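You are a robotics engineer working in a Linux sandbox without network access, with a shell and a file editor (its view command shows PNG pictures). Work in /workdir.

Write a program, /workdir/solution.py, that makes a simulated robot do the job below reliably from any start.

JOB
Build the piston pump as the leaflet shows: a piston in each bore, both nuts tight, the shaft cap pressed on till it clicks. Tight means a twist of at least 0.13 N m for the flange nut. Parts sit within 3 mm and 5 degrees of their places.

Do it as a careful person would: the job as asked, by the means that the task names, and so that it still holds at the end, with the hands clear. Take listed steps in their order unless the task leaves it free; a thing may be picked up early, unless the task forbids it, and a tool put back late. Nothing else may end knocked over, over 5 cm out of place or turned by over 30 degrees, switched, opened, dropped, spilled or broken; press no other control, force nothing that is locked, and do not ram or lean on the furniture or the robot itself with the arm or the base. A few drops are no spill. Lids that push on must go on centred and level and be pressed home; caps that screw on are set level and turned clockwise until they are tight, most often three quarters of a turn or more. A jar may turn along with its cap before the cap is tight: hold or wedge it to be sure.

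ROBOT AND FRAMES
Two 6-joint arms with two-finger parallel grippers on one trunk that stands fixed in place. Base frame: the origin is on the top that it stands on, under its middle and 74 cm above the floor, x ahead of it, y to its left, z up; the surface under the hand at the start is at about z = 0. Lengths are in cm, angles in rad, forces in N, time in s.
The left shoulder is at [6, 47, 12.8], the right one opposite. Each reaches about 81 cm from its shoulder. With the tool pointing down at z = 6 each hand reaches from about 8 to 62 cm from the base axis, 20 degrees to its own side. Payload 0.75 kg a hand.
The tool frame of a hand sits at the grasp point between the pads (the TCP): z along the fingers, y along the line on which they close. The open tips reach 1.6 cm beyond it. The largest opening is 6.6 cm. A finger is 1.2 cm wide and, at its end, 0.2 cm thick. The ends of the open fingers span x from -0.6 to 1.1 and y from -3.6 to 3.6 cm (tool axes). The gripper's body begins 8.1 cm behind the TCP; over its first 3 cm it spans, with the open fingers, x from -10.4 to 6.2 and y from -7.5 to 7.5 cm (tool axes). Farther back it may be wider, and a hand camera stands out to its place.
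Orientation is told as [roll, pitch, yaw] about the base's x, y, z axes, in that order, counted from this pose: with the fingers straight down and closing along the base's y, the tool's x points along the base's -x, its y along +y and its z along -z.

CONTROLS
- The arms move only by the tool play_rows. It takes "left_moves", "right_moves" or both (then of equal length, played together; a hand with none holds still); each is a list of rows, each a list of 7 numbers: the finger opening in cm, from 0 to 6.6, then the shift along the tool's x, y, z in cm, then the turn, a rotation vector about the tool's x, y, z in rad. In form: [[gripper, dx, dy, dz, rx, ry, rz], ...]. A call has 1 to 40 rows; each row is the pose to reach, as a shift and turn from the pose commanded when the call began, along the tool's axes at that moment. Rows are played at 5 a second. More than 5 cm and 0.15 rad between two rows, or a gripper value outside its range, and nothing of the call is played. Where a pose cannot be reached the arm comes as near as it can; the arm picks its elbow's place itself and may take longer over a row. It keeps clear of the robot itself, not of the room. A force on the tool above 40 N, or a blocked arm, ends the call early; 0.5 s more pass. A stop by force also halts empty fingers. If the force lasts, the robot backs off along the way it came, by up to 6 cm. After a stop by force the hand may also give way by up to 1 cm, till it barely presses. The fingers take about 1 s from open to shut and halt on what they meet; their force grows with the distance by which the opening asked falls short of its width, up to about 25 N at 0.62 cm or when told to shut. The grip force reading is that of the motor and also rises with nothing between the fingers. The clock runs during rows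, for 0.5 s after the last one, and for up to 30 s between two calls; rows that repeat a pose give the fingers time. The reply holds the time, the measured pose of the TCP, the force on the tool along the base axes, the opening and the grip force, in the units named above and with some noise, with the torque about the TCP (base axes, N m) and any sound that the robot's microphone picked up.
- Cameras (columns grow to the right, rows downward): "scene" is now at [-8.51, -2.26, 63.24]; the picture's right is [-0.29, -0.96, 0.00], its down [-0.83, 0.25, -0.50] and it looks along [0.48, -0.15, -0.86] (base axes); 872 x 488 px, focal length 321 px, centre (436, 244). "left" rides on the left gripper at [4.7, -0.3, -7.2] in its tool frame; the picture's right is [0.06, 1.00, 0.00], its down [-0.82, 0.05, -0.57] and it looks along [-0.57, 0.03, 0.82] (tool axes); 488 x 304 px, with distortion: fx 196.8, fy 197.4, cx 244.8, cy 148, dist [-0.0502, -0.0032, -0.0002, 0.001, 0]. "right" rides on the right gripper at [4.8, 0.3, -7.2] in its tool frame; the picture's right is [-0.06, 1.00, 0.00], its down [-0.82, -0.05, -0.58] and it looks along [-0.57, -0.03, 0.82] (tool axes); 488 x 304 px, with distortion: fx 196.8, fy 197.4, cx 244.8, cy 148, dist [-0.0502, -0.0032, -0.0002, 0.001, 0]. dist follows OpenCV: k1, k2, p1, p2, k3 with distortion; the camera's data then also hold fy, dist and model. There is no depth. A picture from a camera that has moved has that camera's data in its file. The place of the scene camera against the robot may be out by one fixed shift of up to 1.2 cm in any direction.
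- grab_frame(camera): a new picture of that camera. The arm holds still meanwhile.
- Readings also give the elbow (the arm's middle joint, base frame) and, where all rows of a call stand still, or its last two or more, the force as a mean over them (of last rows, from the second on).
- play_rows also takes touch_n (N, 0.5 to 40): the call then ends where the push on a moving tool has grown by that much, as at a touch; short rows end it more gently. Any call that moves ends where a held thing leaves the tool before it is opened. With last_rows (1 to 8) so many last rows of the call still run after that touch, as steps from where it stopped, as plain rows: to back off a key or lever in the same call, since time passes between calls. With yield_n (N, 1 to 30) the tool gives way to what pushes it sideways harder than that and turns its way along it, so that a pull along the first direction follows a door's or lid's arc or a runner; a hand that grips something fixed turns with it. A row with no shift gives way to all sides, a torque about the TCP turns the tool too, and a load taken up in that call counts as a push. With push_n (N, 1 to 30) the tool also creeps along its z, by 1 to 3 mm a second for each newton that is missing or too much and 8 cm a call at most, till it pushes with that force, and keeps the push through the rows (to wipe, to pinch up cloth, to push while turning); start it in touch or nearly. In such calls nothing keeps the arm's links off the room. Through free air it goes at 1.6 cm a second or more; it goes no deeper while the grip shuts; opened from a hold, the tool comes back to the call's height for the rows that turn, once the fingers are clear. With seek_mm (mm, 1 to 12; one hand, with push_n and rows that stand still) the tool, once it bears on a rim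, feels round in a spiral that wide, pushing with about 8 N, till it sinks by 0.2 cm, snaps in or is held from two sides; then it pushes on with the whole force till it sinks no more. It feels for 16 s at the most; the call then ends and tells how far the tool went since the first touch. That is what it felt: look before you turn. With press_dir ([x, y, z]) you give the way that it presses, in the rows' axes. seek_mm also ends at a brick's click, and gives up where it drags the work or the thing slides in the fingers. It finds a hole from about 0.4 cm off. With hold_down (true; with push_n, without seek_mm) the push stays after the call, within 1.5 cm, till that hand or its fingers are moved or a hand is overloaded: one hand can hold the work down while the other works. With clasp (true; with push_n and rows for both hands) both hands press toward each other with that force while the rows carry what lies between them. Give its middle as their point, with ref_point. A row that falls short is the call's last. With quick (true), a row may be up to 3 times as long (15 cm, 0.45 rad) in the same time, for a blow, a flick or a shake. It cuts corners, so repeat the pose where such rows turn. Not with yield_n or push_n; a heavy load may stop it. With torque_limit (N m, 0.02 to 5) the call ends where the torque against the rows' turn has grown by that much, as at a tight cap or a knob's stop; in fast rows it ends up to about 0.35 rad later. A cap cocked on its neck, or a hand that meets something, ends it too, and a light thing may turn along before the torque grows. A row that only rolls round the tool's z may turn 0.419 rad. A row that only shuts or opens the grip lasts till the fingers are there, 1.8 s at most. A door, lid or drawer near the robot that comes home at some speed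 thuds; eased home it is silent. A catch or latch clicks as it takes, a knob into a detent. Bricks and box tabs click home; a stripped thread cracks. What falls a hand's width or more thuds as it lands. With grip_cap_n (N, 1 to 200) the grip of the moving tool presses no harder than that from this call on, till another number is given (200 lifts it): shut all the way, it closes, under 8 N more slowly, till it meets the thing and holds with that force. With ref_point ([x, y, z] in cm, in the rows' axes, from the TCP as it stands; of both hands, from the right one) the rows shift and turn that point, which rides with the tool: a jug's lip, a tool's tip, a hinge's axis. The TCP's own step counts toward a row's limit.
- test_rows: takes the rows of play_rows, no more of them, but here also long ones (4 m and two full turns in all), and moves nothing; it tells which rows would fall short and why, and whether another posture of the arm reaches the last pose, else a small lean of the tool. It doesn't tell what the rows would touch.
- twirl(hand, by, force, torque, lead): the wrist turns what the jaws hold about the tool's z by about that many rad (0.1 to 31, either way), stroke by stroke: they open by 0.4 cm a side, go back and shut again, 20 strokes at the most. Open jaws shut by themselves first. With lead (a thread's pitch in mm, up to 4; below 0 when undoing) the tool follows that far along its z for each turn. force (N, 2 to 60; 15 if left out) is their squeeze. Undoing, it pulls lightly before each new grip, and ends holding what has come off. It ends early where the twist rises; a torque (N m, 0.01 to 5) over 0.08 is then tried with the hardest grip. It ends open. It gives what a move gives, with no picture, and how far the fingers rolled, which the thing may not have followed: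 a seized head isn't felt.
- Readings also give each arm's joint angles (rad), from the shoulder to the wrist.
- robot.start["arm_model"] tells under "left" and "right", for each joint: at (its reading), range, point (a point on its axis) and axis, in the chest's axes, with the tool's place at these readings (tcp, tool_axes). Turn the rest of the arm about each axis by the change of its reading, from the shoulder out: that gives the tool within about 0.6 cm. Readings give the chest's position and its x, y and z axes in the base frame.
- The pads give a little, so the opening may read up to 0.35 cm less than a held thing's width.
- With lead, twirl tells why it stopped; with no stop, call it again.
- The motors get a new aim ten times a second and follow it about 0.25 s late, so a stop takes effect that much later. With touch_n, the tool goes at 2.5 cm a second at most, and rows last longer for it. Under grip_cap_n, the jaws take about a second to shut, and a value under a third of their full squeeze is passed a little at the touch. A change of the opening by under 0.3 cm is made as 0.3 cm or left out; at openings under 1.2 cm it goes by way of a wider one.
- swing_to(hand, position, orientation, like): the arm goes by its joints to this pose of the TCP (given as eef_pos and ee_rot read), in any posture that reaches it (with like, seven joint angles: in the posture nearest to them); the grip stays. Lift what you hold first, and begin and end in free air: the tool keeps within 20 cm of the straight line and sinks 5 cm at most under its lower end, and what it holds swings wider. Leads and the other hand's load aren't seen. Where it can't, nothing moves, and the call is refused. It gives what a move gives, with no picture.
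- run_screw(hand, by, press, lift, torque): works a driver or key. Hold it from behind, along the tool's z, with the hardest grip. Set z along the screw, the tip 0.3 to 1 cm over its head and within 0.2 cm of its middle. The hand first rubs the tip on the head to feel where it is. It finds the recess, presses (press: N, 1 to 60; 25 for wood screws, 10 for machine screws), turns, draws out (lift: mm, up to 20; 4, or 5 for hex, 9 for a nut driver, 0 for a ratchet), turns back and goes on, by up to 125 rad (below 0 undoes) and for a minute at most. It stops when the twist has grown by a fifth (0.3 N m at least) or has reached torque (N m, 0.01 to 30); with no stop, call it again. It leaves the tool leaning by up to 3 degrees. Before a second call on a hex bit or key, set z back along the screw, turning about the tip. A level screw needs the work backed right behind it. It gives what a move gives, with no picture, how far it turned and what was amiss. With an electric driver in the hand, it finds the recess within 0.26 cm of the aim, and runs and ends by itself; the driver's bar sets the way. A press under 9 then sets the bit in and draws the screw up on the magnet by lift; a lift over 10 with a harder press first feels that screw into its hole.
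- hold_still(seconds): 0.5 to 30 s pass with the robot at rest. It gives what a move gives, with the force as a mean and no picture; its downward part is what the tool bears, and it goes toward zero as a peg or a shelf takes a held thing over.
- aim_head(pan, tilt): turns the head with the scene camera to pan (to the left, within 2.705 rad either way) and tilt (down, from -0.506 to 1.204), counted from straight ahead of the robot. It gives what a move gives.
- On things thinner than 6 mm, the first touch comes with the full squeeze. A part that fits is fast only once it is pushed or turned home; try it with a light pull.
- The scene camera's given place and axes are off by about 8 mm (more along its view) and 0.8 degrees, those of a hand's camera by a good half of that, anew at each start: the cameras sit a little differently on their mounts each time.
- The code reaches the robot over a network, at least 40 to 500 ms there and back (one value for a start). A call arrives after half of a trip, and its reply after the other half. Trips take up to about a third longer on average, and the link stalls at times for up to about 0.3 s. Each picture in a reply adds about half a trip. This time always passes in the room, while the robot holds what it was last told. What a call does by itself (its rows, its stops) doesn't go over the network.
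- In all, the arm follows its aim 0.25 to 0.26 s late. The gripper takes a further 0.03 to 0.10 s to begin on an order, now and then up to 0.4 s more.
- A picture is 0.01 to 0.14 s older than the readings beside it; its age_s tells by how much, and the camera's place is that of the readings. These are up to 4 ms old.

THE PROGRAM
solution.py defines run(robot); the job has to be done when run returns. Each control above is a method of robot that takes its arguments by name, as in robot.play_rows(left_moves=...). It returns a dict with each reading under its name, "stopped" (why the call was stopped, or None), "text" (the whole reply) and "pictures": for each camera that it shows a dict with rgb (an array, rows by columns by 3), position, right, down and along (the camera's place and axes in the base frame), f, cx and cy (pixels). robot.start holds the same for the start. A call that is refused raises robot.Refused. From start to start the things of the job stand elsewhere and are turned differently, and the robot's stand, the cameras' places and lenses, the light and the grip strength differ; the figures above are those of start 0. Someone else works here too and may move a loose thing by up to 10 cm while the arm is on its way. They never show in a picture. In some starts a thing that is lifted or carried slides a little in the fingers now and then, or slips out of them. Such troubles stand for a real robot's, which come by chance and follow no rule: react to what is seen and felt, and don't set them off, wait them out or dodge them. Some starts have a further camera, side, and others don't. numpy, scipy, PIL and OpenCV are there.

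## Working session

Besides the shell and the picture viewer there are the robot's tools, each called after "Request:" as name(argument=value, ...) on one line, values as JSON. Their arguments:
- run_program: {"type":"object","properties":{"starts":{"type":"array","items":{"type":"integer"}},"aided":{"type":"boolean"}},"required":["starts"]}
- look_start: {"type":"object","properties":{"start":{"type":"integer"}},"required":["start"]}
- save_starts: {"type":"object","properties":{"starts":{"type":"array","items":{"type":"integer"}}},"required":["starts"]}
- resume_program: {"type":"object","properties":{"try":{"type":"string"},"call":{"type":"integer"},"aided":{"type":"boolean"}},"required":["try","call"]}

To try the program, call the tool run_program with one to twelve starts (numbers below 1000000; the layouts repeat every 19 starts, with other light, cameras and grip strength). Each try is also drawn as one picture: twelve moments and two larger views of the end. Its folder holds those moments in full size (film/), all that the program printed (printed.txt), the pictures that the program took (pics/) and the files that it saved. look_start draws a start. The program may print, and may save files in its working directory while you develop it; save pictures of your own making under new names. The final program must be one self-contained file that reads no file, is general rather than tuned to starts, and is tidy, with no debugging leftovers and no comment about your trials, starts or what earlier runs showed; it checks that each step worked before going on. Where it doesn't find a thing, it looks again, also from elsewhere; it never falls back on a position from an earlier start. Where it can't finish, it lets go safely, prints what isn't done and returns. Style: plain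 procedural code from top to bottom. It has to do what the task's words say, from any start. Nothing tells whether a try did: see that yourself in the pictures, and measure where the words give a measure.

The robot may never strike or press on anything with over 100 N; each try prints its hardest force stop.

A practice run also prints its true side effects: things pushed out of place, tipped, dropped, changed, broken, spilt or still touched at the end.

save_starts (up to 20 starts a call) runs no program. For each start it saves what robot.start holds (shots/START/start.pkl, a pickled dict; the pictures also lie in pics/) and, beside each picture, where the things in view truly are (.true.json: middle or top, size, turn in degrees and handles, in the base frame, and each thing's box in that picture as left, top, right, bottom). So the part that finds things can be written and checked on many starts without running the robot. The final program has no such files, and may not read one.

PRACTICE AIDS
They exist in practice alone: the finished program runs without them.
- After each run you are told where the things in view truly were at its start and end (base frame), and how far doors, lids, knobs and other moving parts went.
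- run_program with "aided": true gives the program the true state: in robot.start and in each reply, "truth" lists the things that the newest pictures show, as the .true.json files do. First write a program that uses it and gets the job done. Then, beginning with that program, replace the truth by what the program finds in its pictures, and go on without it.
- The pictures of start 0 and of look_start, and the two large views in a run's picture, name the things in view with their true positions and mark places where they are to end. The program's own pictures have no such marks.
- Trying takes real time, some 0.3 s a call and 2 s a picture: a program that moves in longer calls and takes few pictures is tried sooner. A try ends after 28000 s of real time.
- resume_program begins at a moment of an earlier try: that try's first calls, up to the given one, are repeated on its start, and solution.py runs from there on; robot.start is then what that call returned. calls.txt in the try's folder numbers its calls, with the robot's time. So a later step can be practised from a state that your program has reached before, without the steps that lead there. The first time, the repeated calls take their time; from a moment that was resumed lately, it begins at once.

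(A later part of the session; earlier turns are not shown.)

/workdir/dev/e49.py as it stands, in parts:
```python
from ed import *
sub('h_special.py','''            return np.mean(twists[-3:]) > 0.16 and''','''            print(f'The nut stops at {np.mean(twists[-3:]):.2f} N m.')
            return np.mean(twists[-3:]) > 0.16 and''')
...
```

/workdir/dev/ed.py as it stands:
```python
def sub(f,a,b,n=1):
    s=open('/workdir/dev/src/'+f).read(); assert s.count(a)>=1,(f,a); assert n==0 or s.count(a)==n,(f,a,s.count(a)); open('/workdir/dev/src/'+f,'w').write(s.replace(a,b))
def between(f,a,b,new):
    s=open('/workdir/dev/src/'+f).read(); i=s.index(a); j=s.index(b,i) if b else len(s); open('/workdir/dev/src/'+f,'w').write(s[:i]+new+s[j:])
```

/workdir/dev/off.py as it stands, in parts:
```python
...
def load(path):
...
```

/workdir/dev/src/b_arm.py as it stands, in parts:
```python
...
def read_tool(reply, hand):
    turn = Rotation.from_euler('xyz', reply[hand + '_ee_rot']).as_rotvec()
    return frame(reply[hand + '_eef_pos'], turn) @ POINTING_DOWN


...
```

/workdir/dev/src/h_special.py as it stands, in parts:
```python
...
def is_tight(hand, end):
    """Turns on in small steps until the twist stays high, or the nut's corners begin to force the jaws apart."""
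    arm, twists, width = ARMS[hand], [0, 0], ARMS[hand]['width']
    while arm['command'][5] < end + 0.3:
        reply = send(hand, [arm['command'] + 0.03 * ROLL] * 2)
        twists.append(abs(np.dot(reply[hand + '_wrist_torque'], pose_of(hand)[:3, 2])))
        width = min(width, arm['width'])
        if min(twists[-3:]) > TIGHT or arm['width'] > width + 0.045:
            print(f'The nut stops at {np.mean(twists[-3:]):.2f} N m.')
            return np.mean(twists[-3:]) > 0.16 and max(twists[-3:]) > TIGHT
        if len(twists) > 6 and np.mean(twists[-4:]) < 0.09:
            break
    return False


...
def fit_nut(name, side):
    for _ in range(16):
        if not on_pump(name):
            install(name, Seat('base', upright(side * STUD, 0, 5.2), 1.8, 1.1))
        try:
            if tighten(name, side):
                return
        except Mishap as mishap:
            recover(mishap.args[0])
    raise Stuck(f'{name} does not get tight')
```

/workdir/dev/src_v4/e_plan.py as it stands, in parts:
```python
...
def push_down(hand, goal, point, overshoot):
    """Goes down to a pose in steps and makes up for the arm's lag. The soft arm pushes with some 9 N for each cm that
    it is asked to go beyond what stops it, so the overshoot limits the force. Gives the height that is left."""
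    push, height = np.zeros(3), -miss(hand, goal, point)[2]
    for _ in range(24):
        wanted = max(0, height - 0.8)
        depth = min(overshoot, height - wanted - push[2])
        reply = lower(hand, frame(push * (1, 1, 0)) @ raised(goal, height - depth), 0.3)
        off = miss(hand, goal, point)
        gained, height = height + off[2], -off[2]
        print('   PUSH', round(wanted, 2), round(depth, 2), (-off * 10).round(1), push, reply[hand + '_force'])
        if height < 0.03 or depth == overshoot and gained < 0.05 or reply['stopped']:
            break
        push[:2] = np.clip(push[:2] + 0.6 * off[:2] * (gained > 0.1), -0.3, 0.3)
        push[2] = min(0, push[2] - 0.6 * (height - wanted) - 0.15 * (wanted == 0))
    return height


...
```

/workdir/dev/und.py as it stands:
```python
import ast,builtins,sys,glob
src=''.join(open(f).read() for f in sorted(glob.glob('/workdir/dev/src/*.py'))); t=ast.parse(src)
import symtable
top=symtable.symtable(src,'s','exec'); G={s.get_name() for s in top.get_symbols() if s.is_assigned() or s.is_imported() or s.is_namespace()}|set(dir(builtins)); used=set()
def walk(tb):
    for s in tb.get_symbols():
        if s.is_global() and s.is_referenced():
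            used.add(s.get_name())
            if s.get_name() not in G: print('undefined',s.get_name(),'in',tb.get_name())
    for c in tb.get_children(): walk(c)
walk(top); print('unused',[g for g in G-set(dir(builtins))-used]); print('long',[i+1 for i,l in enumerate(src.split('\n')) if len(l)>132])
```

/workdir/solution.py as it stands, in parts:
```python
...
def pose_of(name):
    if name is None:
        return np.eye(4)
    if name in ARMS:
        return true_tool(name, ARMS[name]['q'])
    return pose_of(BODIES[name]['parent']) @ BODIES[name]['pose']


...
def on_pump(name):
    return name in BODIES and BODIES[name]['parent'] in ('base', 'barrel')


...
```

```bash
cd /workdir/dev; cat > /tmp/n2.py <<'E'
exec(open('/workdir/dev/lib.py').read())
import os
out={}
for r in sorted(glob.glob('/workdir/runs/0[789]*_start*')):
    if not os.path.exists(r+'/log.pkl'): continue
    L=pickle.load(open(r+'/log.pkl','rb')); rows=[]
    for k,(n,kw,rep) in enumerate(L):
        if n!='play_rows' or not isinstance(rep,dict): continue
        hand='left' if 'left_moves' in kw else 'right'; mv=np.array(kw[hand+'_moves'])
        kind='stroke' if 'torque_limit' in kw else 'step' if len(mv)==2 and abs(mv[0,6]-0.03)<1e-4 and mv[0,0]==0 else None
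        if kind:
            T=read_tool(rep,hand); rows.append((k,kind,hand,T[:3,2],np.array(rep[hand+'_wrist_torque']),rep[hand+'_width'],rep[hand+'_joint angles'][-1],bool(rep['stopped']),np.array(rep[hand+'_force']),rep[hand+'_grasp_force']))
    if rows: out[r.split('/')[-1]]=rows
    del L
pickle.dump(out,open('/tmp/nuts.pkl','wb')); print(len(out))
E
time python3 /tmp/n2.py; cat > /tmp/n3.py <<'E'
import pickle,numpy as np
np.set_printoptions(precision=2,suppress=True,linewidth=220)
D=pickle.load(open('/tmp/nuts.pkl','rb')); res=[]
for r,rows in D.items():
    groups=[]; free=[]
    for row in rows:
        if row[1]=='step':
            if groups and groups[-1][0][-1][0]==row[0]-1: groups[-1][0].append(row)
            else: groups.append(([row],free[-6:],prev))
        elif not row[7]: free.append(row)
        prev=row
    for i,(g,fr,st) in enumerate(groups):
        nxt=[x for x in rows if x[0]>g[-1][0]]
        final=not nxt or nxt[0][0]-g[-1][0]>24
        lean=np.arccos(-g[-1][3][2]); z=np.array([x[4][2] for x in g]); p=np.array([-x[4]@x[3] for x in g]); lag=np.array([0.03*(j+1)-(x[6]-st[6]) for j,x in enumerate(g)])*1000
        fz=np.mean([x[4][2] for x in fr]) if fr else np.nan; fp=np.mean([-x[4]@x[3] for x in fr]) if fr else np.nan
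        if final: res.append((z.max()-fz,'%s L%d %s lean %.2f n %d free z %.2f p %.2f | max z %.2f p %.2f lag %.0f | z %s w %.2f-%.2f gf %.0f'%(r,int(r.split('start')[1])%19,g[0][2][0],lean,len(g),fz,fp,z.max(),p.max(),lag.max(),z[-3:],g[0][5],g[-1][5],g[-1][9])))
res.sort(key=lambda x:np.nan_to_num(x[0],nan=9)); print(len(res))
for d,t in res[:30]: print('%.2f'%d,t)
print(np.nanpercentile([d for d,_ in res],[5,10,25,50,75,95]))
print('layout 6:')
for d,t in res:
    if ' L6 ' in t: print('%.2f'%d,t)
E
python3 /tmp/n3.py
```

```text
21
42
0.10 091_start158 L6 l lean 0.35 n 4 free z 0.05 p 0.14 | max z 0.15 p 0.33 lag 204 | z [0.11 0.12 0.15] w 1.61-1.67 gf 33
0.20 091_start132 L18 l lean 0.15 n 4 free z 0.05 p 0.12 | max z 0.25 p 0.29 lag 202 | z [0.2  0.22 0.25] w 1.63-1.63 gf 33
0.20 087_start253 L6 r lean 0.13 n 3 free z 0.05 p 0.09 | max z 0.25 p 0.27 lag 38 | z [0.23 0.25 0.24] w 1.64-1.64 gf 25
0.21 091_start111 L16 r lean 0.18 n 4 free z 0.02 p 0.09 | max z 0.24 p 0.30 lag 41 | z [0.2  0.2  0.24] w 1.64-1.67 gf 32
0.22 091_start117 L3 r lean 0.16 n 4 free z 0.04 p 0.11 | max z 0.26 p 0.28 lag 36 | z [0.23 0.26 0.26] w 1.62-1.65 gf 33
0.23 071_start82 L6 l lean 0.36 n 4 free z 0.05 p 0.11 | max z 0.28 p 0.31 lag 211 | z [0.28 0.22 0.24] w 1.62-1.66 gf 21
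0.24 084_start147 L14 r lean 0.03 n 5 free z 0.06 p 0.07 | max z 0.30 p 0.29 lag 31 | z [0.25 0.29 0.3 ] w 1.62-1.67 gf 28
0.25 087_start253 L6 l lean 0.36 n 4 free z 0.04 p 0.10 | max z 0.29 p 0.34 lag 209 | z [0.18 0.29 0.27] w 1.67-1.71 gf 25
0.25 071_start82 L6 r lean 0.09 n 4 free z 0.05 p 0.06 | max z 0.30 p 0.30 lag 34 | z [0.22 0.3  0.29] w 1.64-1.68 gf 21
0.27 084_start141 L8 r lean 0.08 n 4 free z 0.04 p 0.05 | max z 0.30 p 0.32 lag 41 | z [0.24 0.26 0.3 ] w 1.61-1.61 gf 31
0.27 087_start234 L6 r lean 0.14 n 4 free z 0.05 p 0.11 | max z 0.31 p 0.33 lag 43 | z [0.26 0.26 0.31] w 1.60-1.62 gf 33
0.27 084_start140 L7 r lean 0.08 n 4 free z 0.04 p 0.07 | max z 0.31 p 0.32 lag 43 | z [0.24 0.24 0.31] w 1.60-1.61 gf 32
0.27 087_start196 L6 l lean 0.35 n 4 free z 0.03 p 0.12 | max z 0.30 p 0.32 lag 202 | z [0.3  0.26 0.29] w 1.60-1.64 gf 25
0.27 084_start142 L9 l lean 0.16 n 5 free z 0.03 p 0.08 | max z 0.30 p 0.33 lag 272 | z [0.2  0.23 0.3 ] w 1.62-1.65 gf 33
0.28 087_start177 L6 l lean 0.35 n 5 free z 0.05 p 0.14 | max z 0.33 p 0.37 lag 259 | z [0.3  0.33 0.33] w 1.62-1.62 gf 30
0.28 084_start150 L17 l lean 0.13 n 4 free z 0.04 p 0.10 | max z 0.32 p 0.33 lag 216 | z [0.22 0.26 0.32] w 1.63-1.63 gf 33
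0.28 084_start142 L9 r lean 0.28 n 4 free z 0.04 p 0.12 | max z 0.32 p 0.34 lag 40 | z [0.24 0.31 0.32] w 1.59-1.62 gf 33
0.28 084_start146 L13 l lean 0.05 n 5 free z 0.06 p 0.07 | max z 0.34 p 0.33 lag 248 | z [0.28 0.29 0.34] w 1.62-1.64 gf 33
0.28 091_start132 L18 r lean 0.06 n 4 free z 0.03 p 0.04 | max z 0.31 p 0.31 lag 46 | z [0.26 0.26 0.31] w 1.63-1.63 gf 33
0.28 084_start144 L11 r lean 0.14 n 4 free z 0.06 p 0.07 | max z 0.34 p 0.33 lag 36 | z [0.25 0.27 0.34] w 1.63-1.63 gf 26
0.29 091_start117 L3 l lean 0.10 n 4 free z 0.04 p 0.07 | max z 0.33 p 0.34 lag 200 | z [0.27 0.33 0.33] w 1.62-1.62 gf 33
0.29 091_start158 L6 r lean 0.09 n 5 free z 0.04 p 0.05 | max z 0.33 p 0.34 lag 54 | z [0.32 0.33 0.3 ] w 1.61-1.64 gf 34
0.30 091_start111 L16 l lean 0.10 n 4 free z 0.05 p 0.07 | max z 0.34 p 0.32 lag 200 | z [0.29 0.27 0.34] w 1.61-1.64 gf 32
0.30 084_start146 L13 r lean 0.12 n 3 free z 0.02 p 0.05 | max z 0.32 p 0.31 lag 34 | z [0.26 0.25 0.32] w 1.60-1.62 gf 33
0.30 084_start141 L8 l lean 0.11 n 4 free z 0.05 p 0.08 | max z 0.35 p 0.34 lag 197 | z [0.26 0.34 0.35] w 1.61-1.65 gf 31
0.30 084_start148 L15 l lean 0.16 n 5 free z 0.04 p 0.08 | max z 0.34 p 0.30 lag 263 | z [0.34 0.32 0.34] w 1.65-1.67 gf 27
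0.31 084_start147 L14 l lean 0.16 n 5 free z 0.04 p 0.10 | max z 0.35 p 0.32 lag 269 | z [0.34 0.35 0.31] w 1.64-1.68 gf 28
0.31 084_start145 L12 r lean 0.07 n 5 free z 0.04 p 0.05 | max z 0.35 p 0.35 lag 49 | z [0.25 0.27 0.35] w 1.59-1.65 gf 31
0.32 087_start215 L6 r lean 0.09 n 4 free z 0.05 p 0.06 | max z 0.36 p 0.37 lag 54 | z [0.28 0.31 0.36] w 1.61-1.61 gf 33
0.32 084_start150 L17 r lean 0.11 n 5 free z 0.05 p 0.08 | max z 0.37 p 0.39 lag 59 | z [0.29 0.3  0.37] w 1.62-1.62 gf 33
[0.2  0.22 0.27 0.29 0.33 0.37]
layout 6:
0.10 091_start158 L6 l lean 0.35 n 4 free z 0.05 p 0.14 | max z 0.15 p 0.33 lag 204 | z [0.11 0.12 0.15] w 1.61-1.67 gf 33
0.20 087_start253 L6 r lean 0.13 n 3 free z 0.05 p 0.09 | max z 0.25 p 0.27 lag 38 | z [0.23 0.25 0.24] w 1.64-1.64 gf 25
0.23 071_start82 L6 l lean 0.36 n 4 free z 0.05 p 0.11 | max z 0.28 p 0.31 lag 211 | z [0.28 0.22 0.24] w 1.62-1.66 gf 21
0.25 087_start253 L6 l lean 0.36 n 4 free z 0.04 p 0.10 | max z 0.29 p 0.34 lag 209 | z [0.18 0.29 0.27] w 1.67-1.71 gf 25
0.25 071_start82 L6 r lean 0.09 n 4 free z 0.05 p 0.06 | max z 0.30 p 0.30 lag 34 | z [0.22 0.3  0.29] w 1.64-1.68 gf 21
0.27 087_start234 L6 r lean 0.14 n 4 free z 0.05 p 0.11 | max z 0.31 p 0.33 lag 43 | z [0.26 0.26 0.31] w 1.60-1.62 gf 33
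0.27 087_start196 L6 l lean 0.35 n 4 free z 0.03 p 0.12 | max z 0.30 p 0.32 lag 202 | z [0.3  0.26 0.29] w 1.60-1.64 gf 25
0.28 087_start177 L6 l lean 0.35 n 5 free z 0.05 p 0.14 | max z 0.33 p 0.37 lag 259 | z [0.3  0.33 0.33] w 1.62-1.62 gf 30
0.29 091_start158 L6 r lean 0.09 n 5 free z 0.04 p 0.05 | max z 0.33 p 0.34 lag 54 | z [0.32 0.33 0.3 ] w 1.61-1.64 gf 34
0.32 087_start215 L6 r lean 0.09 n 4 free z 0.05 p 0.06 | max z 0.36 p 0.37 lag 54 | z [0.28 0.31 0.36] w 1.61-1.61 gf 33
0.32 087_start215 L6 l lean 0.35 n 4 free z 0.02 p 0.12 | max z 0.35 p 0.38 lag 204 | z [0.24 0.29 0.35] w 1.60-1.61 gf 33
0.33 087_start196 L6 r lean 0.10 n 4 free z 0.03 p 0.05 | max z 0.36 p 0.37 lag 43 | z [0.25 0.28 0.36] w 1.60-1.64 gf 25
0.34 087_start177 L6 r lean 0.09 n 5 free z 0.02 p 0.04 | max z 0.36 p 0.36 lag 52 | z [0.26 0.32 0.36] w 1.59-1.62 gf 30
0.34 087_start234 L6 l lean 0.36 n 4 free z 0.02 p 0.09 | max z 0.36 p 0.41 lag 190 | z [0.27 0.36 0.33] w 1.60-1.62 gf 32
real	0m7.806s
user	0m1.813s
sys	0m1.773s
```

```bash
cd /workdir/dev; cat > e51.py <<'E'
from ed import *
sub('h_special.py','''    """Turns on in small steps until the twist stays high, or the nut's corners begin to force the jaws apart."""''',
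'''    """Turns on in small steps until the twist about the stud stays high, or the nut's corners force the jaws apart."""''')
sub('h_special.py','''        twists.append(abs(np.dot(reply[hand + '_wrist_torque'], pose_of(hand)[:3, 2])))
''','''        twists.append(reply[hand + '_wrist_torque'][2])
''')
sub('h_special.py','''            print(f'The nut stops at {np.mean(twists[-3:]):.2f} N m.')
''','''            print(f'The nut stops at {np.mean(twists[-3:]):.2f} N m, with a peak of {max(twists[-3:]):.2f}.')
''')
sub('h_special.py','''    for _ in range(16):
        if not on_pump(name):''','''    for _ in range(24):
        if not on_pump(name):''')
E
PYTHONPATH=. python3 e51.py && python3 und.py; cat src/*.py > final_v20.py; cp -r src src_v20; cp final_v20.py ../solution.py; python3 -m py_compile ../solution.py; grep -c harness ../solution.py; head -30 ../solution.py
```

```text
unused ['fit_pistons', 'run']
long []
0
"""Assembles the piston pump with two arms and their hand cameras.

Every thing has an edge model. Fitting these models to the pictures feeds one Kalman filter, which holds the poses
of the things together with the errors of the arms and cameras. Lengths are in cm, angles in rad.
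"""
from collections import namedtuple

import cv2
import numpy as np
from scipy.spatial.transform import Rotation

HANDS = ('left', 'right')
ARMS = {}
BODIES = {}
STATE = {}
TURN = 2 * np.pi
inv = np.linalg.inv
norm = np.linalg.norm


class Mishap(Exception):
    """The part that it names is not where it should be, and has to be found again."""


class Stuck(Exception):
    """The job cannot go on."""


# ---------------------------------------------------------------- poses
```

Request:
run_program(starts=[164,165,166,167,168,169,170,171,172,173,174,175])

```text
start 164: the program ran to its end; ended at 1934 s after 880 calls; force stops 0; side effects: none; picture: runs/092_start164/film.png
truly, at the start (base frame, cm): valve plate middle [46.2, 25.2, 2.7], turned -83.0 degrees; cylinder barrel middle [18.4, -13.2, 2.5], turned -128.0 degrees; guide collar middle [26.1, -30.6, 1.9], turned -128.0 degrees; retainer plate middle [47.2, 16.7, 2.6], turned -83.0 degrees; piston middle [14.4, 24.9, 3.6], turned -75.0 degrees; piston middle [15.4, 21.1, 3.6], turned -75.0 degrees; piston middle [16.5, 17.2, 3.6], turned -75.0 degrees; piston middle [17.6, 13.4, 3.6], turned -75.0 degrees; piston middle [18.8, 24.1, 3.6], turned -75.0 degrees; piston middle [19.8, 20.2, 3.6], turned -75.0 degrees; piston middle [20.9, 16.4, 3.6], turned -75.0 degrees; drive shaft middle [19.4, -39.2, 6.6], turned -128.0 degrees; thrust plate middle [48.2, 8.3, 2.7], turned -83.0 degrees; shaft bearing middle [22.6, -34.8, 1.8], turned -128.0 degrees; pump housing middle [38.9, -30.3, 4.9], turned -83.0 degrees; flange nut middle [22.4, -27.6, 1.9], turned -128.0 degrees
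truly, at the end (base frame, cm): drive shaft middle [28.5, -5.0, 11.0], turned -99.0 degrees; pump housing middle [28.5, -5.1, 8.9], turned -90.0 degrees; flange nut middle [28.5, -11.8, 5.9], turned -71.0 degrees; flange nut middle [28.5, 1.8, 5.9], turned -98.0 degrees; shaft cap middle [28.6, -5.0, 15.8], turned -116.0 degrees; shaft holder middle [21.0, -33.5, 2.0], turned -128.0 degrees
The nut stops at 0.28 N m, with a peak of 0.30.
The nut stops at 0.33 N m, with a peak of 0.37.
The pump is built.

start 165: the program ran to its end; ended at 1712 s after 991 calls; force stops 0; side effects: none; picture: runs/092_start165/film.png
truly, at the start (base frame, cm): valve plate middle [42.3, 18.6, 2.7], turned -77.0 degrees; cylinder barrel middle [15.8, -10.1, 2.5], turned -100.0 degrees; guide collar middle [15.9, -22.4, 1.9], turned -86.0 degrees; retainer plate middle [44.2, 10.3, 2.6], turned -77.0 degrees; piston middle [26.8, 22.2, 3.6], turned -104.0 degrees; piston middle [25.9, 18.3, 3.6], turned -104.0 degrees; piston middle [24.9, 14.4, 3.6], turned -104.0 degrees; piston middle [24.0, 10.5, 3.6], turned -104.0 degrees; piston middle [30.2, 19.3, 3.6], turned -104.0 degrees; piston middle [29.3, 15.4, 3.6], turned -104.0 degrees; piston middle [28.4, 11.5, 3.6], turned -104.0 degrees; drive shaft middle [16.6, -33.4, 6.6], turned -86.0 degrees; thrust plate middle [46.0, 2.0, 2.7], turned -77.0 degrees; shaft bearing middle [16.0, -27.9, 1.8], turned -86.0 degrees; pump housing middle [39.6, -19.1, 4.9], turned -78.0 degrees; shaft cap middle [11.5, -32.7, 2.2], turned -86.0 degrees
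truly, at the end (base frame, cm): valve plate middle [28.5, -5.0, 4.3], turned -87.0 degrees; cylinder barrel middle [28.5, -5.0, 7.1], turned -91.0 degrees; guide collar middle [28.5, -5.0, 9.3], turned -83.0 degrees; retainer plate middle [28.5, -4.9, 9.8], turned -91.0 degrees; drive shaft middle [28.5, -5.0, 11.0], turned -76.0 degrees; thrust plate middle [28.5, -5.0, 10.7], turned -133.0 degrees; shaft bearing middle [28.5, -5.0, 11.6], turned -92.0 degrees; pump housing middle [28.6, -4.9, 8.9], turned -90.0 degrees; flange nut middle [28.5, -11.8, 5.9], turned -67.0 degrees; flange nut middle [28.5, 1.8, 5.9], turned 174.0 degrees; shaft cap middle [28.5, -5.0, 15.8], turned -23.0 degrees; shaft holder middle [14.0, -28.1, 2.0], turned -87.0 degrees
The valve plate has to be found again.
The thrust plate has slipped out.
The nut stops at 0.26 N m, with a peak of 0.30.
The nut 2 has to be found again.
The nut stops at 0.38 N m, with a peak of 0.41.
The pump is built.

start 166: the program ran to its end; ended at 1647 s after 863 calls; force stops 0; side effects: none; picture: runs/092_start166/film.png
truly, at the start (base frame, cm): valve plate middle [39.0, 23.7, 2.7], turned -66.0 degrees; cylinder barrel middle [21.6, -19.7, 2.5], turned -105.0 degrees; guide collar middle [19.9, -35.0, 1.9], turned -56.0 degrees; retainer plate middle [42.4, 16.0, 2.6], turned -66.0 degrees; piston middle [14.4, 24.0, 3.6], turned -123.0 degrees; piston middle [12.2, 20.7, 3.6], turned -123.0 degrees; piston middle [10.0, 17.3, 3.6], turned -123.0 degrees; piston middle [7.8, 14.0, 3.6], turned -123.0 degrees; piston middle [16.6, 20.2, 3.6], turned -123.0 degrees; piston middle [14.4, 16.8, 3.6], turned -123.0 degrees; piston middle [12.3, 13.5, 3.6], turned -123.0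 degrees; drive shaft middle [26.1, -44.1, 6.6], turned -56.0 degrees; thrust plate middle [45.9, 8.2, 2.7], turned -66.0 degrees; shaft bearing middle [22.8, -39.6, 1.8], turned -56.0 degrees; pump housing middle [37.4, -26.1, 4.9], turned -81.0 degrees; flange nut middle [16.0, -37.6, 1.9], turned -56.0 degrees
truly, at the end (base frame, cm): drive shaft middle [28.6, -5.1, 11.0], turned -7.0 degrees; pump housing middle [28.6, -5.1, 8.9], turned -90.0 degrees; flange nut middle [28.5, -11.8, 5.9], turned -157.0 degrees; flange nut middle [28.5, 1.8, 5.9], turned 85.0 degrees; shaft cap middle [28.6, -5.1, 15.8], turned 2.0 degrees; shaft holder middle [21.1, -40.8, 2.0], turned -56.0 degrees
The nut stops at 0.30 N m, with a peak of 0.34.
The nut 2 has to be found again.
The nut stops at 0.33 N m, with a peak of 0.34.
The pump is built.

start 167: the program ran to its end; ended at 1448 s after 876 calls; force stops 0; side effects: none; picture: runs/092_start167/film.png
truly, at the start (base frame, cm): valve plate middle [41.5, 29.1, 2.7], turned -97.0 degrees; cylinder barrel middle [13.6, -21.4, 2.5], turned -77.0 degrees; guide collar middle [25.6, -31.2, 1.9], turned -92.0 degrees; retainer plate middle [40.5, 20.6, 2.6], turned -97.0 degrees; piston middle [17.7, 19.1, 3.6], turned -128.0 degrees; piston middle [15.2, 15.9, 3.6], turned -128.0 degrees; piston middle [19.6, 15.1, 3.6], turned -128.0 degrees; piston middle [17.2, 11.9, 3.6], turned -128.0 degrees; piston middle [14.7, 8.7, 3.6], turned -128.0 degrees; drive shaft middle [25.2, -42.2, 6.6], turned -92.0 degrees; thrust plate middle [39.5, 12.2, 2.7], turned -97.0 degrees; shaft bearing middle [25.2, -36.7, 1.8], turned -92.0 degrees; pump housing middle [43.9, -19.7, 4.9], turned -58.0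 degrees; flange nut middle [20.8, -31.0, 1.9], turned -92.0 degrees; flange nut middle [20.6, -36.0, 1.9], turned -92.0 degrees; shaft cap middle [20.2, -41.0, 2.2], turned -92.0 degrees
truly, at the end (base frame, cm): valve plate middle [28.5, -5.0, 4.3], turned -91.0 degrees; cylinder barrel middle [28.5, -5.0, 7.1], turned -91.0 degrees; guide collar middle [28.5, -5.0, 9.3], turned -76.0 degrees; retainer plate middle [28.5, -5.0, 9.8], turned -143.0 degrees; drive shaft middle [28.5, -5.0, 11.0], turned -39.0 degrees; thrust plate middle [28.6, -5.0, 10.7], turned -116.0 degrees; shaft bearing middle [28.6, -5.0, 11.6], turned -64.0 degrees; pump housing middle [28.5, -5.0, 8.9], turned -90.0 degrees; flange nut middle [28.5, -11.8, 5.9], turned -68.0 degrees; flange nut middle [28.5, 1.8, 5.9], turned -98.0 degrees; shaft cap middle [28.6, -4.9, 15.8], turned -52.0 degrees; shaft holder middle [23.2, -36.6, 2.0], turned -92.0 degrees; plate holder middle [40.4, 20.7, 1.4], turned -97.0 degrees
The piston 6 has to be found again.
The nut stops at 0.28 N m, with a peak of 0.30.
The nut stops at 0.33 N m, with a peak of 0.36.
The pump is built.

start 168: the program ran to its end; ended at 1600 s after 958 calls; force stops 0; side effects: none; picture: runs/092_start168/film.png
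truly, at the start (base frame, cm): valve plate middle [46.2, 30.4, 2.7], turned -89.0 degrees; cylinder barrel middle [12.7, -20.5, 2.5], turned -77.0 degrees; guide collar middle [26.3, -24.1, 1.9], turned -80.0 degrees; retainer plate middle [46.4, 21.9, 2.6], turned -89.0 degrees; piston middle [18.2, 13.0, 3.6], turned -89.0 degrees; piston middle [18.3, 9.0, 3.6], turned -89.0 degrees; piston middle [18.3, 5.0, 3.6], turned -89.0 degrees; drive shaft middle [28.2, -35.0, 6.6], turned -80.0 degrees; thrust plate middle [46.6, 13.4, 2.7], turned -89.0 degrees; shaft bearing middle [27.0, -29.6, 1.8], turned -80.0 degrees; pump housing middle [42.6, -32.0, 4.9], turned -107.0 degrees; flange nut middle [21.5, -25.0, 1.9], turned -80.0 degrees; flange nut middle [22.4, -29.9, 1.9], turned -80.0 degrees; shaft cap middle [23.1, -34.9, 2.2], turned -80.0 degrees; plate holder middle [46.4, 21.9, 1.4], turned -89.0 degrees; piston holder middle [16.3, 9.0, 1.5], turned -89.0 degrees
truly, at the end (base frame, cm): pump housing middle [28.5, -5.0, 8.9], turned -90.0 degrees; flange nut middle [28.5, -11.8, 5.9], turned -71.0 degrees; flange nut middle [28.5, 1.8, 5.9], turned -96.0 degrees; shaft cap middle [28.5, -5.0, 15.8], turned -58.0 degrees; shaft holder middle [25.0, -29.9, 2.0], turned -80.0 degrees; plate holder middle [46.3, 21.9, 1.4], turned -88.0 degrees
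The valve plate has slipped out.
The valve plate has to be found again.
The nut stops at 0.38 N m, with a peak of 0.41.
The nut stops at 0.28 N m, with a peak of 0.31.
The pump is built.

start 169: the program ran to its end; ended at 1639 s after 868 calls; force stops 0; side effects: none; picture: runs/092_start169/film.png
truly, at the start (base frame, cm): valve plate middle [44.0, 23.7, 2.7], turned -95.0 degrees; cylinder barrel middle [25.3, -22.6, 2.5], turned -67.0 degrees; guide collar middle [13.7, -19.4, 1.9], turned -98.0 degrees; retainer plate middle [43.3, 15.2, 2.6], turned -95.0 degrees; drive shaft middle [12.2, -30.3, 6.6], turned -98.0 degrees; thrust plate middle [42.6, 6.8, 2.7], turned -95.0 degrees; shaft bearing middle [12.7, -24.9, 1.8], turned -98.0 degrees; pump housing middle [46.7, -25.0, 4.9], turned -97.0 degrees; flange nut middle [8.2, -23.7, 1.9], turned -98.0 degrees; shaft cap middle [7.4, -28.7, 2.2], turned -98.0 degrees; plate holder middle [43.3, 15.2, 1.4], turned -95.0 degrees; piston holder middle [14.9, 15.8, 1.5], turned -88.0 degrees; shaft holder middle [10.7, -24.6, 2.0], turned -98.0 degrees; leaflet middle [66.4, -15.6, 13.3], turned -91.0 degrees
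truly, at the end (base frame, cm): valve plate middle [28.5, -5.1, 4.3], turned -90.0 degrees; cylinder barrel middle [28.5, -5.0, 7.1], turned -38.0 degrees; guide collar middle [28.5, -5.0, 9.3], turned -106.0 degrees; retainer plate middle [28.5, -4.9, 9.8], turned -141.0 degrees; drive shaft middle [28.5, -5.0, 11.0], turned -107.0 degrees; thrust plate middle [28.6, -5.0, 10.8], turned -132.0 degrees; shaft bearing middle [28.5, -5.0, 11.6], turned -107.0 degrees; pump housing middle [28.6, -5.0, 8.9], turned -90.0 degrees; flange nut middle [28.5, -11.8, 5.9], turned -130.0 degrees; flange nut middle [28.5, 1.8, 5.9], turned -99.0 degrees; shaft cap middle [28.6, -5.0, 15.8], turned -114.0 degrees
The nut stops at 0.31 N m, with a peak of 0.33.
The nut stops at 0.34 N m, with a peak of 0.38.
The pump is built.

start 170: the program ran to its end; ended at 1446 s after 851 calls; force stops 0; side effects: none; picture: runs/092_start170/film.png
truly, at the start (base frame, cm): valve plate middle [33.3, -33.5, 2.7], turned 117.0 degrees; cylinder barrel middle [27.8, 13.4, 2.5], turned 133.0 degrees; guide collar middle [9.7, 20.3, 1.9], turned 112.0 degrees; retainer plate middle [29.4, -26.0, 2.6], turned 117.0 degrees; piston middle [45.5, -4.9, 3.6], turned 154.0 degrees; piston middle [41.9, -3.1, 3.6], turned 154.0 degrees; piston middle [38.3, -1.4, 3.6], turned 154.0 degrees; piston middle [34.7, 0.4, 3.6], turned 154.0 degrees; piston middle [41.9, -7.6, 3.6], turned 154.0 degrees; piston middle [38.4, -5.9, 3.6], turned 154.0 degrees; piston middle [34.8, -4.1, 3.6], turned 154.0 degrees; drive shaft middle [5.6, 30.5, 6.6], turned 112.0 degrees; thrust plate middle [25.4, -18.4, 2.7], turned 117.0 degrees; shaft bearing middle [7.9, 25.5, 1.8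], turned 112.0 degrees; pump housing middle [-8.0, 14.6, 4.9], turned 165.0 degrees; flange nut middle [14.2, 22.1, 1.9], turned 112.0 degrees
truly, at the end (base frame, cm): drive shaft middle [18.7, -2.5, 11.0], turned 135.0 degrees; pump housing middle [18.7, -2.5, 8.9], turned 135.0 degrees; flange nut middle [13.9, 2.3, 5.9], turned 154.0 degrees; flange nut middle [23.5, -7.3, 5.9], turned 137.0 degrees; shaft cap middle [18.8, -2.5, 15.8], turned 104.0 degrees; plate holder middle [29.4, -26.0, 1.4], turned 117.0 degrees
The barrel has to be found again.
The nut stops at 0.31 N m, with a peak of 0.33.
The nut stops at 0.33 N m, with a peak of 0.36.
The pump is built.

start 171: the program ran to its end; ended at 1328 s after 850 calls; force stops 0; side effects: none; picture: runs/092_start171/film.png
truly, at the start (base frame, cm): valve plate middle [43.1, 32.2, 2.7], turned -99.0 degrees; cylinder barrel middle [9.4, -13.6, 2.5], turned -91.0 degrees; guide collar middle [19.4, -20.8, 1.9], turned -91.0 degrees; retainer plate middle [41.8, 23.8, 2.6], turned -99.0 degrees; piston middle [5.6, 26.7, 3.6], turned -106.0 degrees; piston middle [4.5, 22.9, 3.6], turned -106.0 degrees; piston middle [3.4, 19.0, 3.6], turned -106.0 degrees; piston middle [2.3, 15.2, 3.6], turned -106.0 degrees; piston middle [8.9, 23.7, 3.6], turned -106.0 degrees; piston middle [7.8, 19.9, 3.6], turned -106.0 degrees; piston middle [6.7, 16.0, 3.6], turned -106.0 degrees; drive shaft middle [19.2, -31.8, 6.6], turned -91.0 degrees; thrust plate middle [40.5, 15.4, 2.7], turned -99.0 degrees; shaft bearing middle [19.1, -26.3, 1.8], turned -91.0 degrees; pump housing middle [31.3, -31.8, 4.9], turned -99.0 degrees; flange nut middle [14.6, -20.7, 1.9], turned -91.0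 degrees
truly, at the end (base frame, cm): valve plate middle [23.5, 0.0, 4.3], turned -90.0 degrees; cylinder barrel middle [23.5, 0.0, 7.1], turned -90.0 degrees; guide collar middle [23.5, 0.0, 9.3], turned -73.0 degrees; retainer plate middle [23.5, 0.1, 9.8], turned -141.0 degrees; piston middle [25.6, 0.5, 8.1], turned -82.0 degrees; piston middle [24.4, 1.9, 8.1], turned -76.0 degrees; piston middle [22.6, 1.9, 8.1], turned -83.0 degrees; piston middle [21.5, 0.5, 8.1], turned -106.0 degrees; piston middle [21.9, -1.3, 8.1], turned -91.0 degrees; piston middle [23.5, -2.1, 8.1], turned -90.0 degrees; piston middle [25.2, -1.3, 8.1], turned -84.0 degrees; drive shaft middle [23.5, 0.0, 11.0], turned -71.0 degrees; thrust plate middle [23.5, 0.0, 10.7], turned -107.0 degrees; shaft bearing middle [23.5, 0.0, 11.6], turned -72.0 degrees; pump housing middle [23.5, -0.1, 8.9], turned -90.0 degrees; flange nut middle [23.5, -6.8, 5.9], turned -75.0 degrees
The piston 7 has to be found again.
The nut stops at 0.35 N m, with a peak of 0.39.
The nut stops at 0.33 N m, with a peak of 0.35.
The pump is built.

start 172: the program ran to its end; ended at 1502 s after 898 calls; force stops 0; side effects: none; picture: runs/092_start172/film.png
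truly, at the start (base frame, cm): valve plate middle [44.5, 35.6, 2.7], turned -88.0 degrees; cylinder barrel middle [15.8, -10.8, 2.5], turned -86.0 degrees; guide collar middle [26.6, -25.2, 1.9], turned -125.0 degrees; retainer plate middle [44.8, 27.1, 2.6], turned -88.0 degrees; piston middle [7.7, 27.0, 3.6], turned -78.0 degrees; piston middle [8.5, 23.1, 3.6], turned -78.0 degrees; piston middle [9.3, 19.2, 3.6], turned -78.0 degrees; piston middle [10.2, 15.3, 3.6], turned -78.0 degrees; piston middle [12.8, 22.0, 3.6], turned -78.0 degrees; piston middle [13.7, 18.1, 3.6], turned -78.0 degrees; drive shaft middle [20.3, -34.3, 6.6], turned -125.0 degrees; thrust plate middle [45.1, 18.6, 2.7], turned -88.0 degrees; shaft bearing middle [23.3, -29.6, 1.8], turned -125.0 degrees; pump housing middle [46.8, -22.3, 4.9], turned -81.0 degrees; flange nut middle [22.6, -22.5, 1.9], turned -125.0 degrees; flange nut middle [19.8, -26.6, 1.9], turned -125.0 degrees
truly, at the end (base frame, cm): valve plate middle [28.5, 5.0, 4.3], turned -90.0 degrees; cylinder barrel middle [28.5, 5.0, 7.1], turned -90.0 degrees; guide collar middle [28.5, 5.0, 9.3], turned -106.0 degrees; retainer plate middle [28.5, 5.0, 9.8], turned -141.0 degrees; piston middle [30.6, 5.5, 8.1], turned -48.0 degrees; piston middle [29.4, 6.9, 8.1], turned -47.0 degrees; piston middle [27.6, 6.9, 8.0], turned -64.0 degrees; piston middle [26.5, 5.4, 8.0], turned -65.0 degrees; piston middle [28.5, 2.9, 8.1], turned -66.0 degrees; piston middle [30.2, 3.7, 8.1], turned -57.0 degrees; drive shaft middle [28.5, 5.0, 11.0], turned -92.0 degrees; thrust plate middle [28.5, 5.0, 10.7], turned -142.0 degrees; shaft bearing middle [28.5, 5.0, 11.6], turned -110.0 degrees; pump housing middle [28.5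, 5.0, 8.9], turned -90.0 degrees; flange nut middle [28.5, -1.8, 5.9], turned -129.0 degrees; flange nut middle [28.5, 11.8, 5.9], turned -165.0 degrees
The nut stops at 0.29 N m, with a peak of 0.32.
The nut stops at 0.29 N m, with a peak of 0.31.
The pump is built.

start 173: the program ran to its end; ended at 2013 s after 1047 calls; force stops 0; side effects: none; picture: runs/092_start173/film.png
truly, at the start (base frame, cm): valve plate middle [40.4, 26.6, 2.7], turned -100.0 degrees; cylinder barrel middle [13.5, -6.5, 2.5], turned -120.0 degrees; guide collar middle [19.6, -23.1, 1.9], turned -95.0 degrees; retainer plate middle [38.8, 18.2, 2.6], turned -100.0 degrees; piston middle [8.3, 28.7, 3.6], turned -60.0 degrees; piston middle [10.3, 25.3, 3.6], turned -60.0 degrees; piston middle [12.3, 21.8, 3.6], turned -60.0 degrees; piston middle [14.3, 18.4, 3.6], turned -60.0 degrees; piston middle [12.8, 29.0, 3.6], turned -60.0 degrees; piston middle [14.8, 25.6, 3.6], turned -60.0 degrees; piston middle [16.8, 22.1, 3.6], turned -60.0 degrees; drive shaft middle [18.5, -34.0, 6.6], turned -95.0 degrees; thrust plate middle [37.3, 9.8, 2.7], turned -100.0 degrees; shaft bearing middle [18.8, -28.5, 1.8], turned -95.0 degrees; pump housing middle [37.6, -24.1, 4.9], turned -86.0 degrees; flange nut middle [14.8, -22.6, 1.9], turned -95.0 degrees
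truly, at the end (base frame, cm): drive shaft middle [23.5, 0.0, 11.0], turned -88.0 degrees; pump housing middle [23.6, 0.1, 8.9], turned -90.0 degrees; flange nut middle [23.5, -6.8, 5.9], turned -69.0 degrees; flange nut middle [23.5, 6.8, 5.9], turned -116.0 degrees; shaft cap middle [23.6, 0.0, 15.8], turned -105.0 degrees; shaft holder middle [16.8, -28.4, 2.0], turned -96.0 degrees
The piston 3 has to be found again.
The piston 3 has to be found again.
The nut stops at 0.29 N m, with a peak of 0.33.
The nut stops at 0.29 N m, with a peak of 0.31.
The pump is built.

start 174: the program ran to its end; ended at 1814 s after 934 calls; force stops 1, the hardest at 41 N; side effects: none; picture: runs/092_start174/film.png
truly, at the start (base frame, cm): valve plate middle [41.5, 23.5, 2.7], turned -90.0 degrees; cylinder barrel middle [22.5, -19.0, 2.5], turned -109.0 degrees; guide collar middle [22.3, -32.8, 1.9], turned -62.0 degrees; retainer plate middle [41.6, 15.0, 2.6], turned -90.0 degrees; piston middle [15.8, 27.2, 3.6], turned -115.0 degrees; piston middle [14.2, 23.6, 3.6], turned -115.0 degrees; piston middle [12.5, 20.0, 3.6], turned -115.0 degrees; piston middle [10.8, 16.3, 3.6], turned -115.0 degrees; piston middle [18.6, 23.7, 3.6], turned -115.0 degrees; piston middle [17.0, 20.1, 3.6], turned -115.0 degrees; piston middle [15.3, 16.5, 3.6], turned -115.0 degrees; drive shaft middle [27.4, -42.5, 6.6], turned -62.0 degrees; thrust plate middle [41.6, 6.5, 2.7], turned -90.0 degrees; shaft bearing middle [24.7, -37.7, 1.8], turned -62.0 degrees; pump housing middle [41.8, -31.8, 4.9], turned -98.0 degrees; flange nut middle [18.1, -35.0, 1.9], turned -62.0 degrees
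truly, at the end (base frame, cm): drive shaft middle [28.5, -5.0, 11.0], turned -10.0 degrees; pump housing middle [28.4, -5.0, 8.9], turned -143.0 degrees; flange nut middle [28.5, -11.8, 5.9], turned -10.0 degrees; flange nut middle [28.5, 1.8, 5.9], turned -30.0 degrees; shaft cap middle [28.5, -5.0, 15.8], turned -9.0 degrees; shaft holder middle [22.9, -38.7, 2.0], turned -63.0 degrees
The piston 5 has to be found again.
The nut stops at 0.35 N m, with a peak of 0.41.
The nut stops at 0.36 N m, with a peak of 0.40.
The pump is built.

start 175: the program ran to its end; ended at 910 s after 551 calls; force stops 0; side effects: none; picture: runs/092_start175/film.png
truly, at the start (base frame, cm): valve plate middle [1.6, -30.3, 2.7], turned 77.0 degrees; cylinder barrel middle [33.0, 10.9, 2.5], turned 97.0 degrees; guide collar middle [20.2, 18.1, 1.9], turned 87.0 degrees; retainer plate middle [3.6, -22.0, 2.6], turned 77.0 degrees; piston middle [23.6, -33.5, 3.6], turned 100.0 degrees; piston middle [22.9, -29.6, 3.6], turned 100.0 degrees; piston middle [22.2, -25.7, 3.6], turned 100.0 degrees; piston middle [21.5, -21.7, 3.6], turned 100.0 degrees; piston middle [19.3, -32.3, 3.6], turned 100.0 degrees; piston middle [18.6, -28.3, 3.6], turned 100.0 degrees; piston middle [17.9, -24.4, 3.6], turned 100.0 degrees; drive shaft middle [20.7, 29.1, 6.6], turned 87.0 degrees; thrust plate middle [5.6, -13.8, 2.7], turned 77.0 degrees; shaft bearing middle [20.6, 23.6, 1.8], turned 87.0 degrees; pump housing middle [1.4, 25.9, 4.9], turned 104.0 degrees; flange nut middle [25.0, 17.9, 1.9], turned 87.0 degrees
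truly, at the end (base frame, cm): valve plate middle [16.5, 0.0, 4.3], turned 88.0 degrees; cylinder barrel middle [16.5, 0.0, 7.1], turned 39.0 degrees; guide collar middle [16.5, 0.0, 9.3], turned 64.0 degrees; retainer plate middle [16.5, -0.1, 9.8], turned 39.0 degrees; piston middle [18.1, 1.3, 8.1], turned 125.0 degrees; piston middle [16.5, 2.1, 8.1], turned 122.0 degrees; piston middle [14.9, 1.3, 8.1], turned 123.0 degrees; piston middle [14.5, -0.5, 8.1], turned 133.0 degrees; piston middle [17.4, -1.9, 8.1], turned 108.0 degrees; drive shaft middle [16.0, 0.9, 11.2], turned 19.0 degrees; thrust plate middle [5.6, -13.8, 2.7], turned 77.0 degrees; shaft bearing middle [20.6, 23.6, 1.8], turned 87.0 degrees; pump housing middle [1.4, 25.9, 4.9], turned 104.0 degrees; flange nut middle [25.0, 17.9, 1.9], turned 87.0 degrees; flange nut middle [25.2, 22.9, 1.9], turned 87.0 degrees; shaft cap middle [25.6, 27.9, 2.2], turned 87.0 degrees
The barrel has slipped out.
The shaft has to be found again.
The shaft has to be found again.
The shaft has to be found again.
The shaft has to be found again.
The shaft has to be found again.
Stopped by Stuck('the left arm is blocked'). Not done: shaft, thrust plate, bearing, housing, nuts, cap
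```

```bash
cd /workdir/runs/092_start174; ls; ls pics | wc -l; ls pics | tail -100 | grep png | tr '\n' ' '; echo; grep -n -i "stop" calls.txt | head; sed -n 1,5p calls.txt | cut -c1-200
```

```text
calls.txt
film
film.png
pics
printed.txt
solution.py
344
542_right.png 545_left.png 548_left.png 556_left.png 558_left.png 560_left.png 578_left.png 581_left.png 585_right.png 587_right.png 591_right.png 593_right.png 595_right.png 607_right.png 611_right.png 613_right.png 634_right.png 637_right.png 639_right.png 643_right.png 645_right.png 647_right.png 649_right.png 664_right.png 667_right.png 670_right.png 673_right.png 677_right.png 679_right.png 681_right.png 685_right.png 689_right.png 812_right.png 815_right.png 817_right.png 822_right.png 825_right.png 827_right.png 832_right.png 837_left.png 963_left.png 968_right.png 970_right.png 975_right.png 977_right.png 979_right.png 986_right.png 990_right.png 992_right.png 999_right.png 
1 3.6 s play_rows
2 4.6 s swing_to
3 9.7 s play_rows
4 10.7 s swing_to
5 12.6 s play_rows
```

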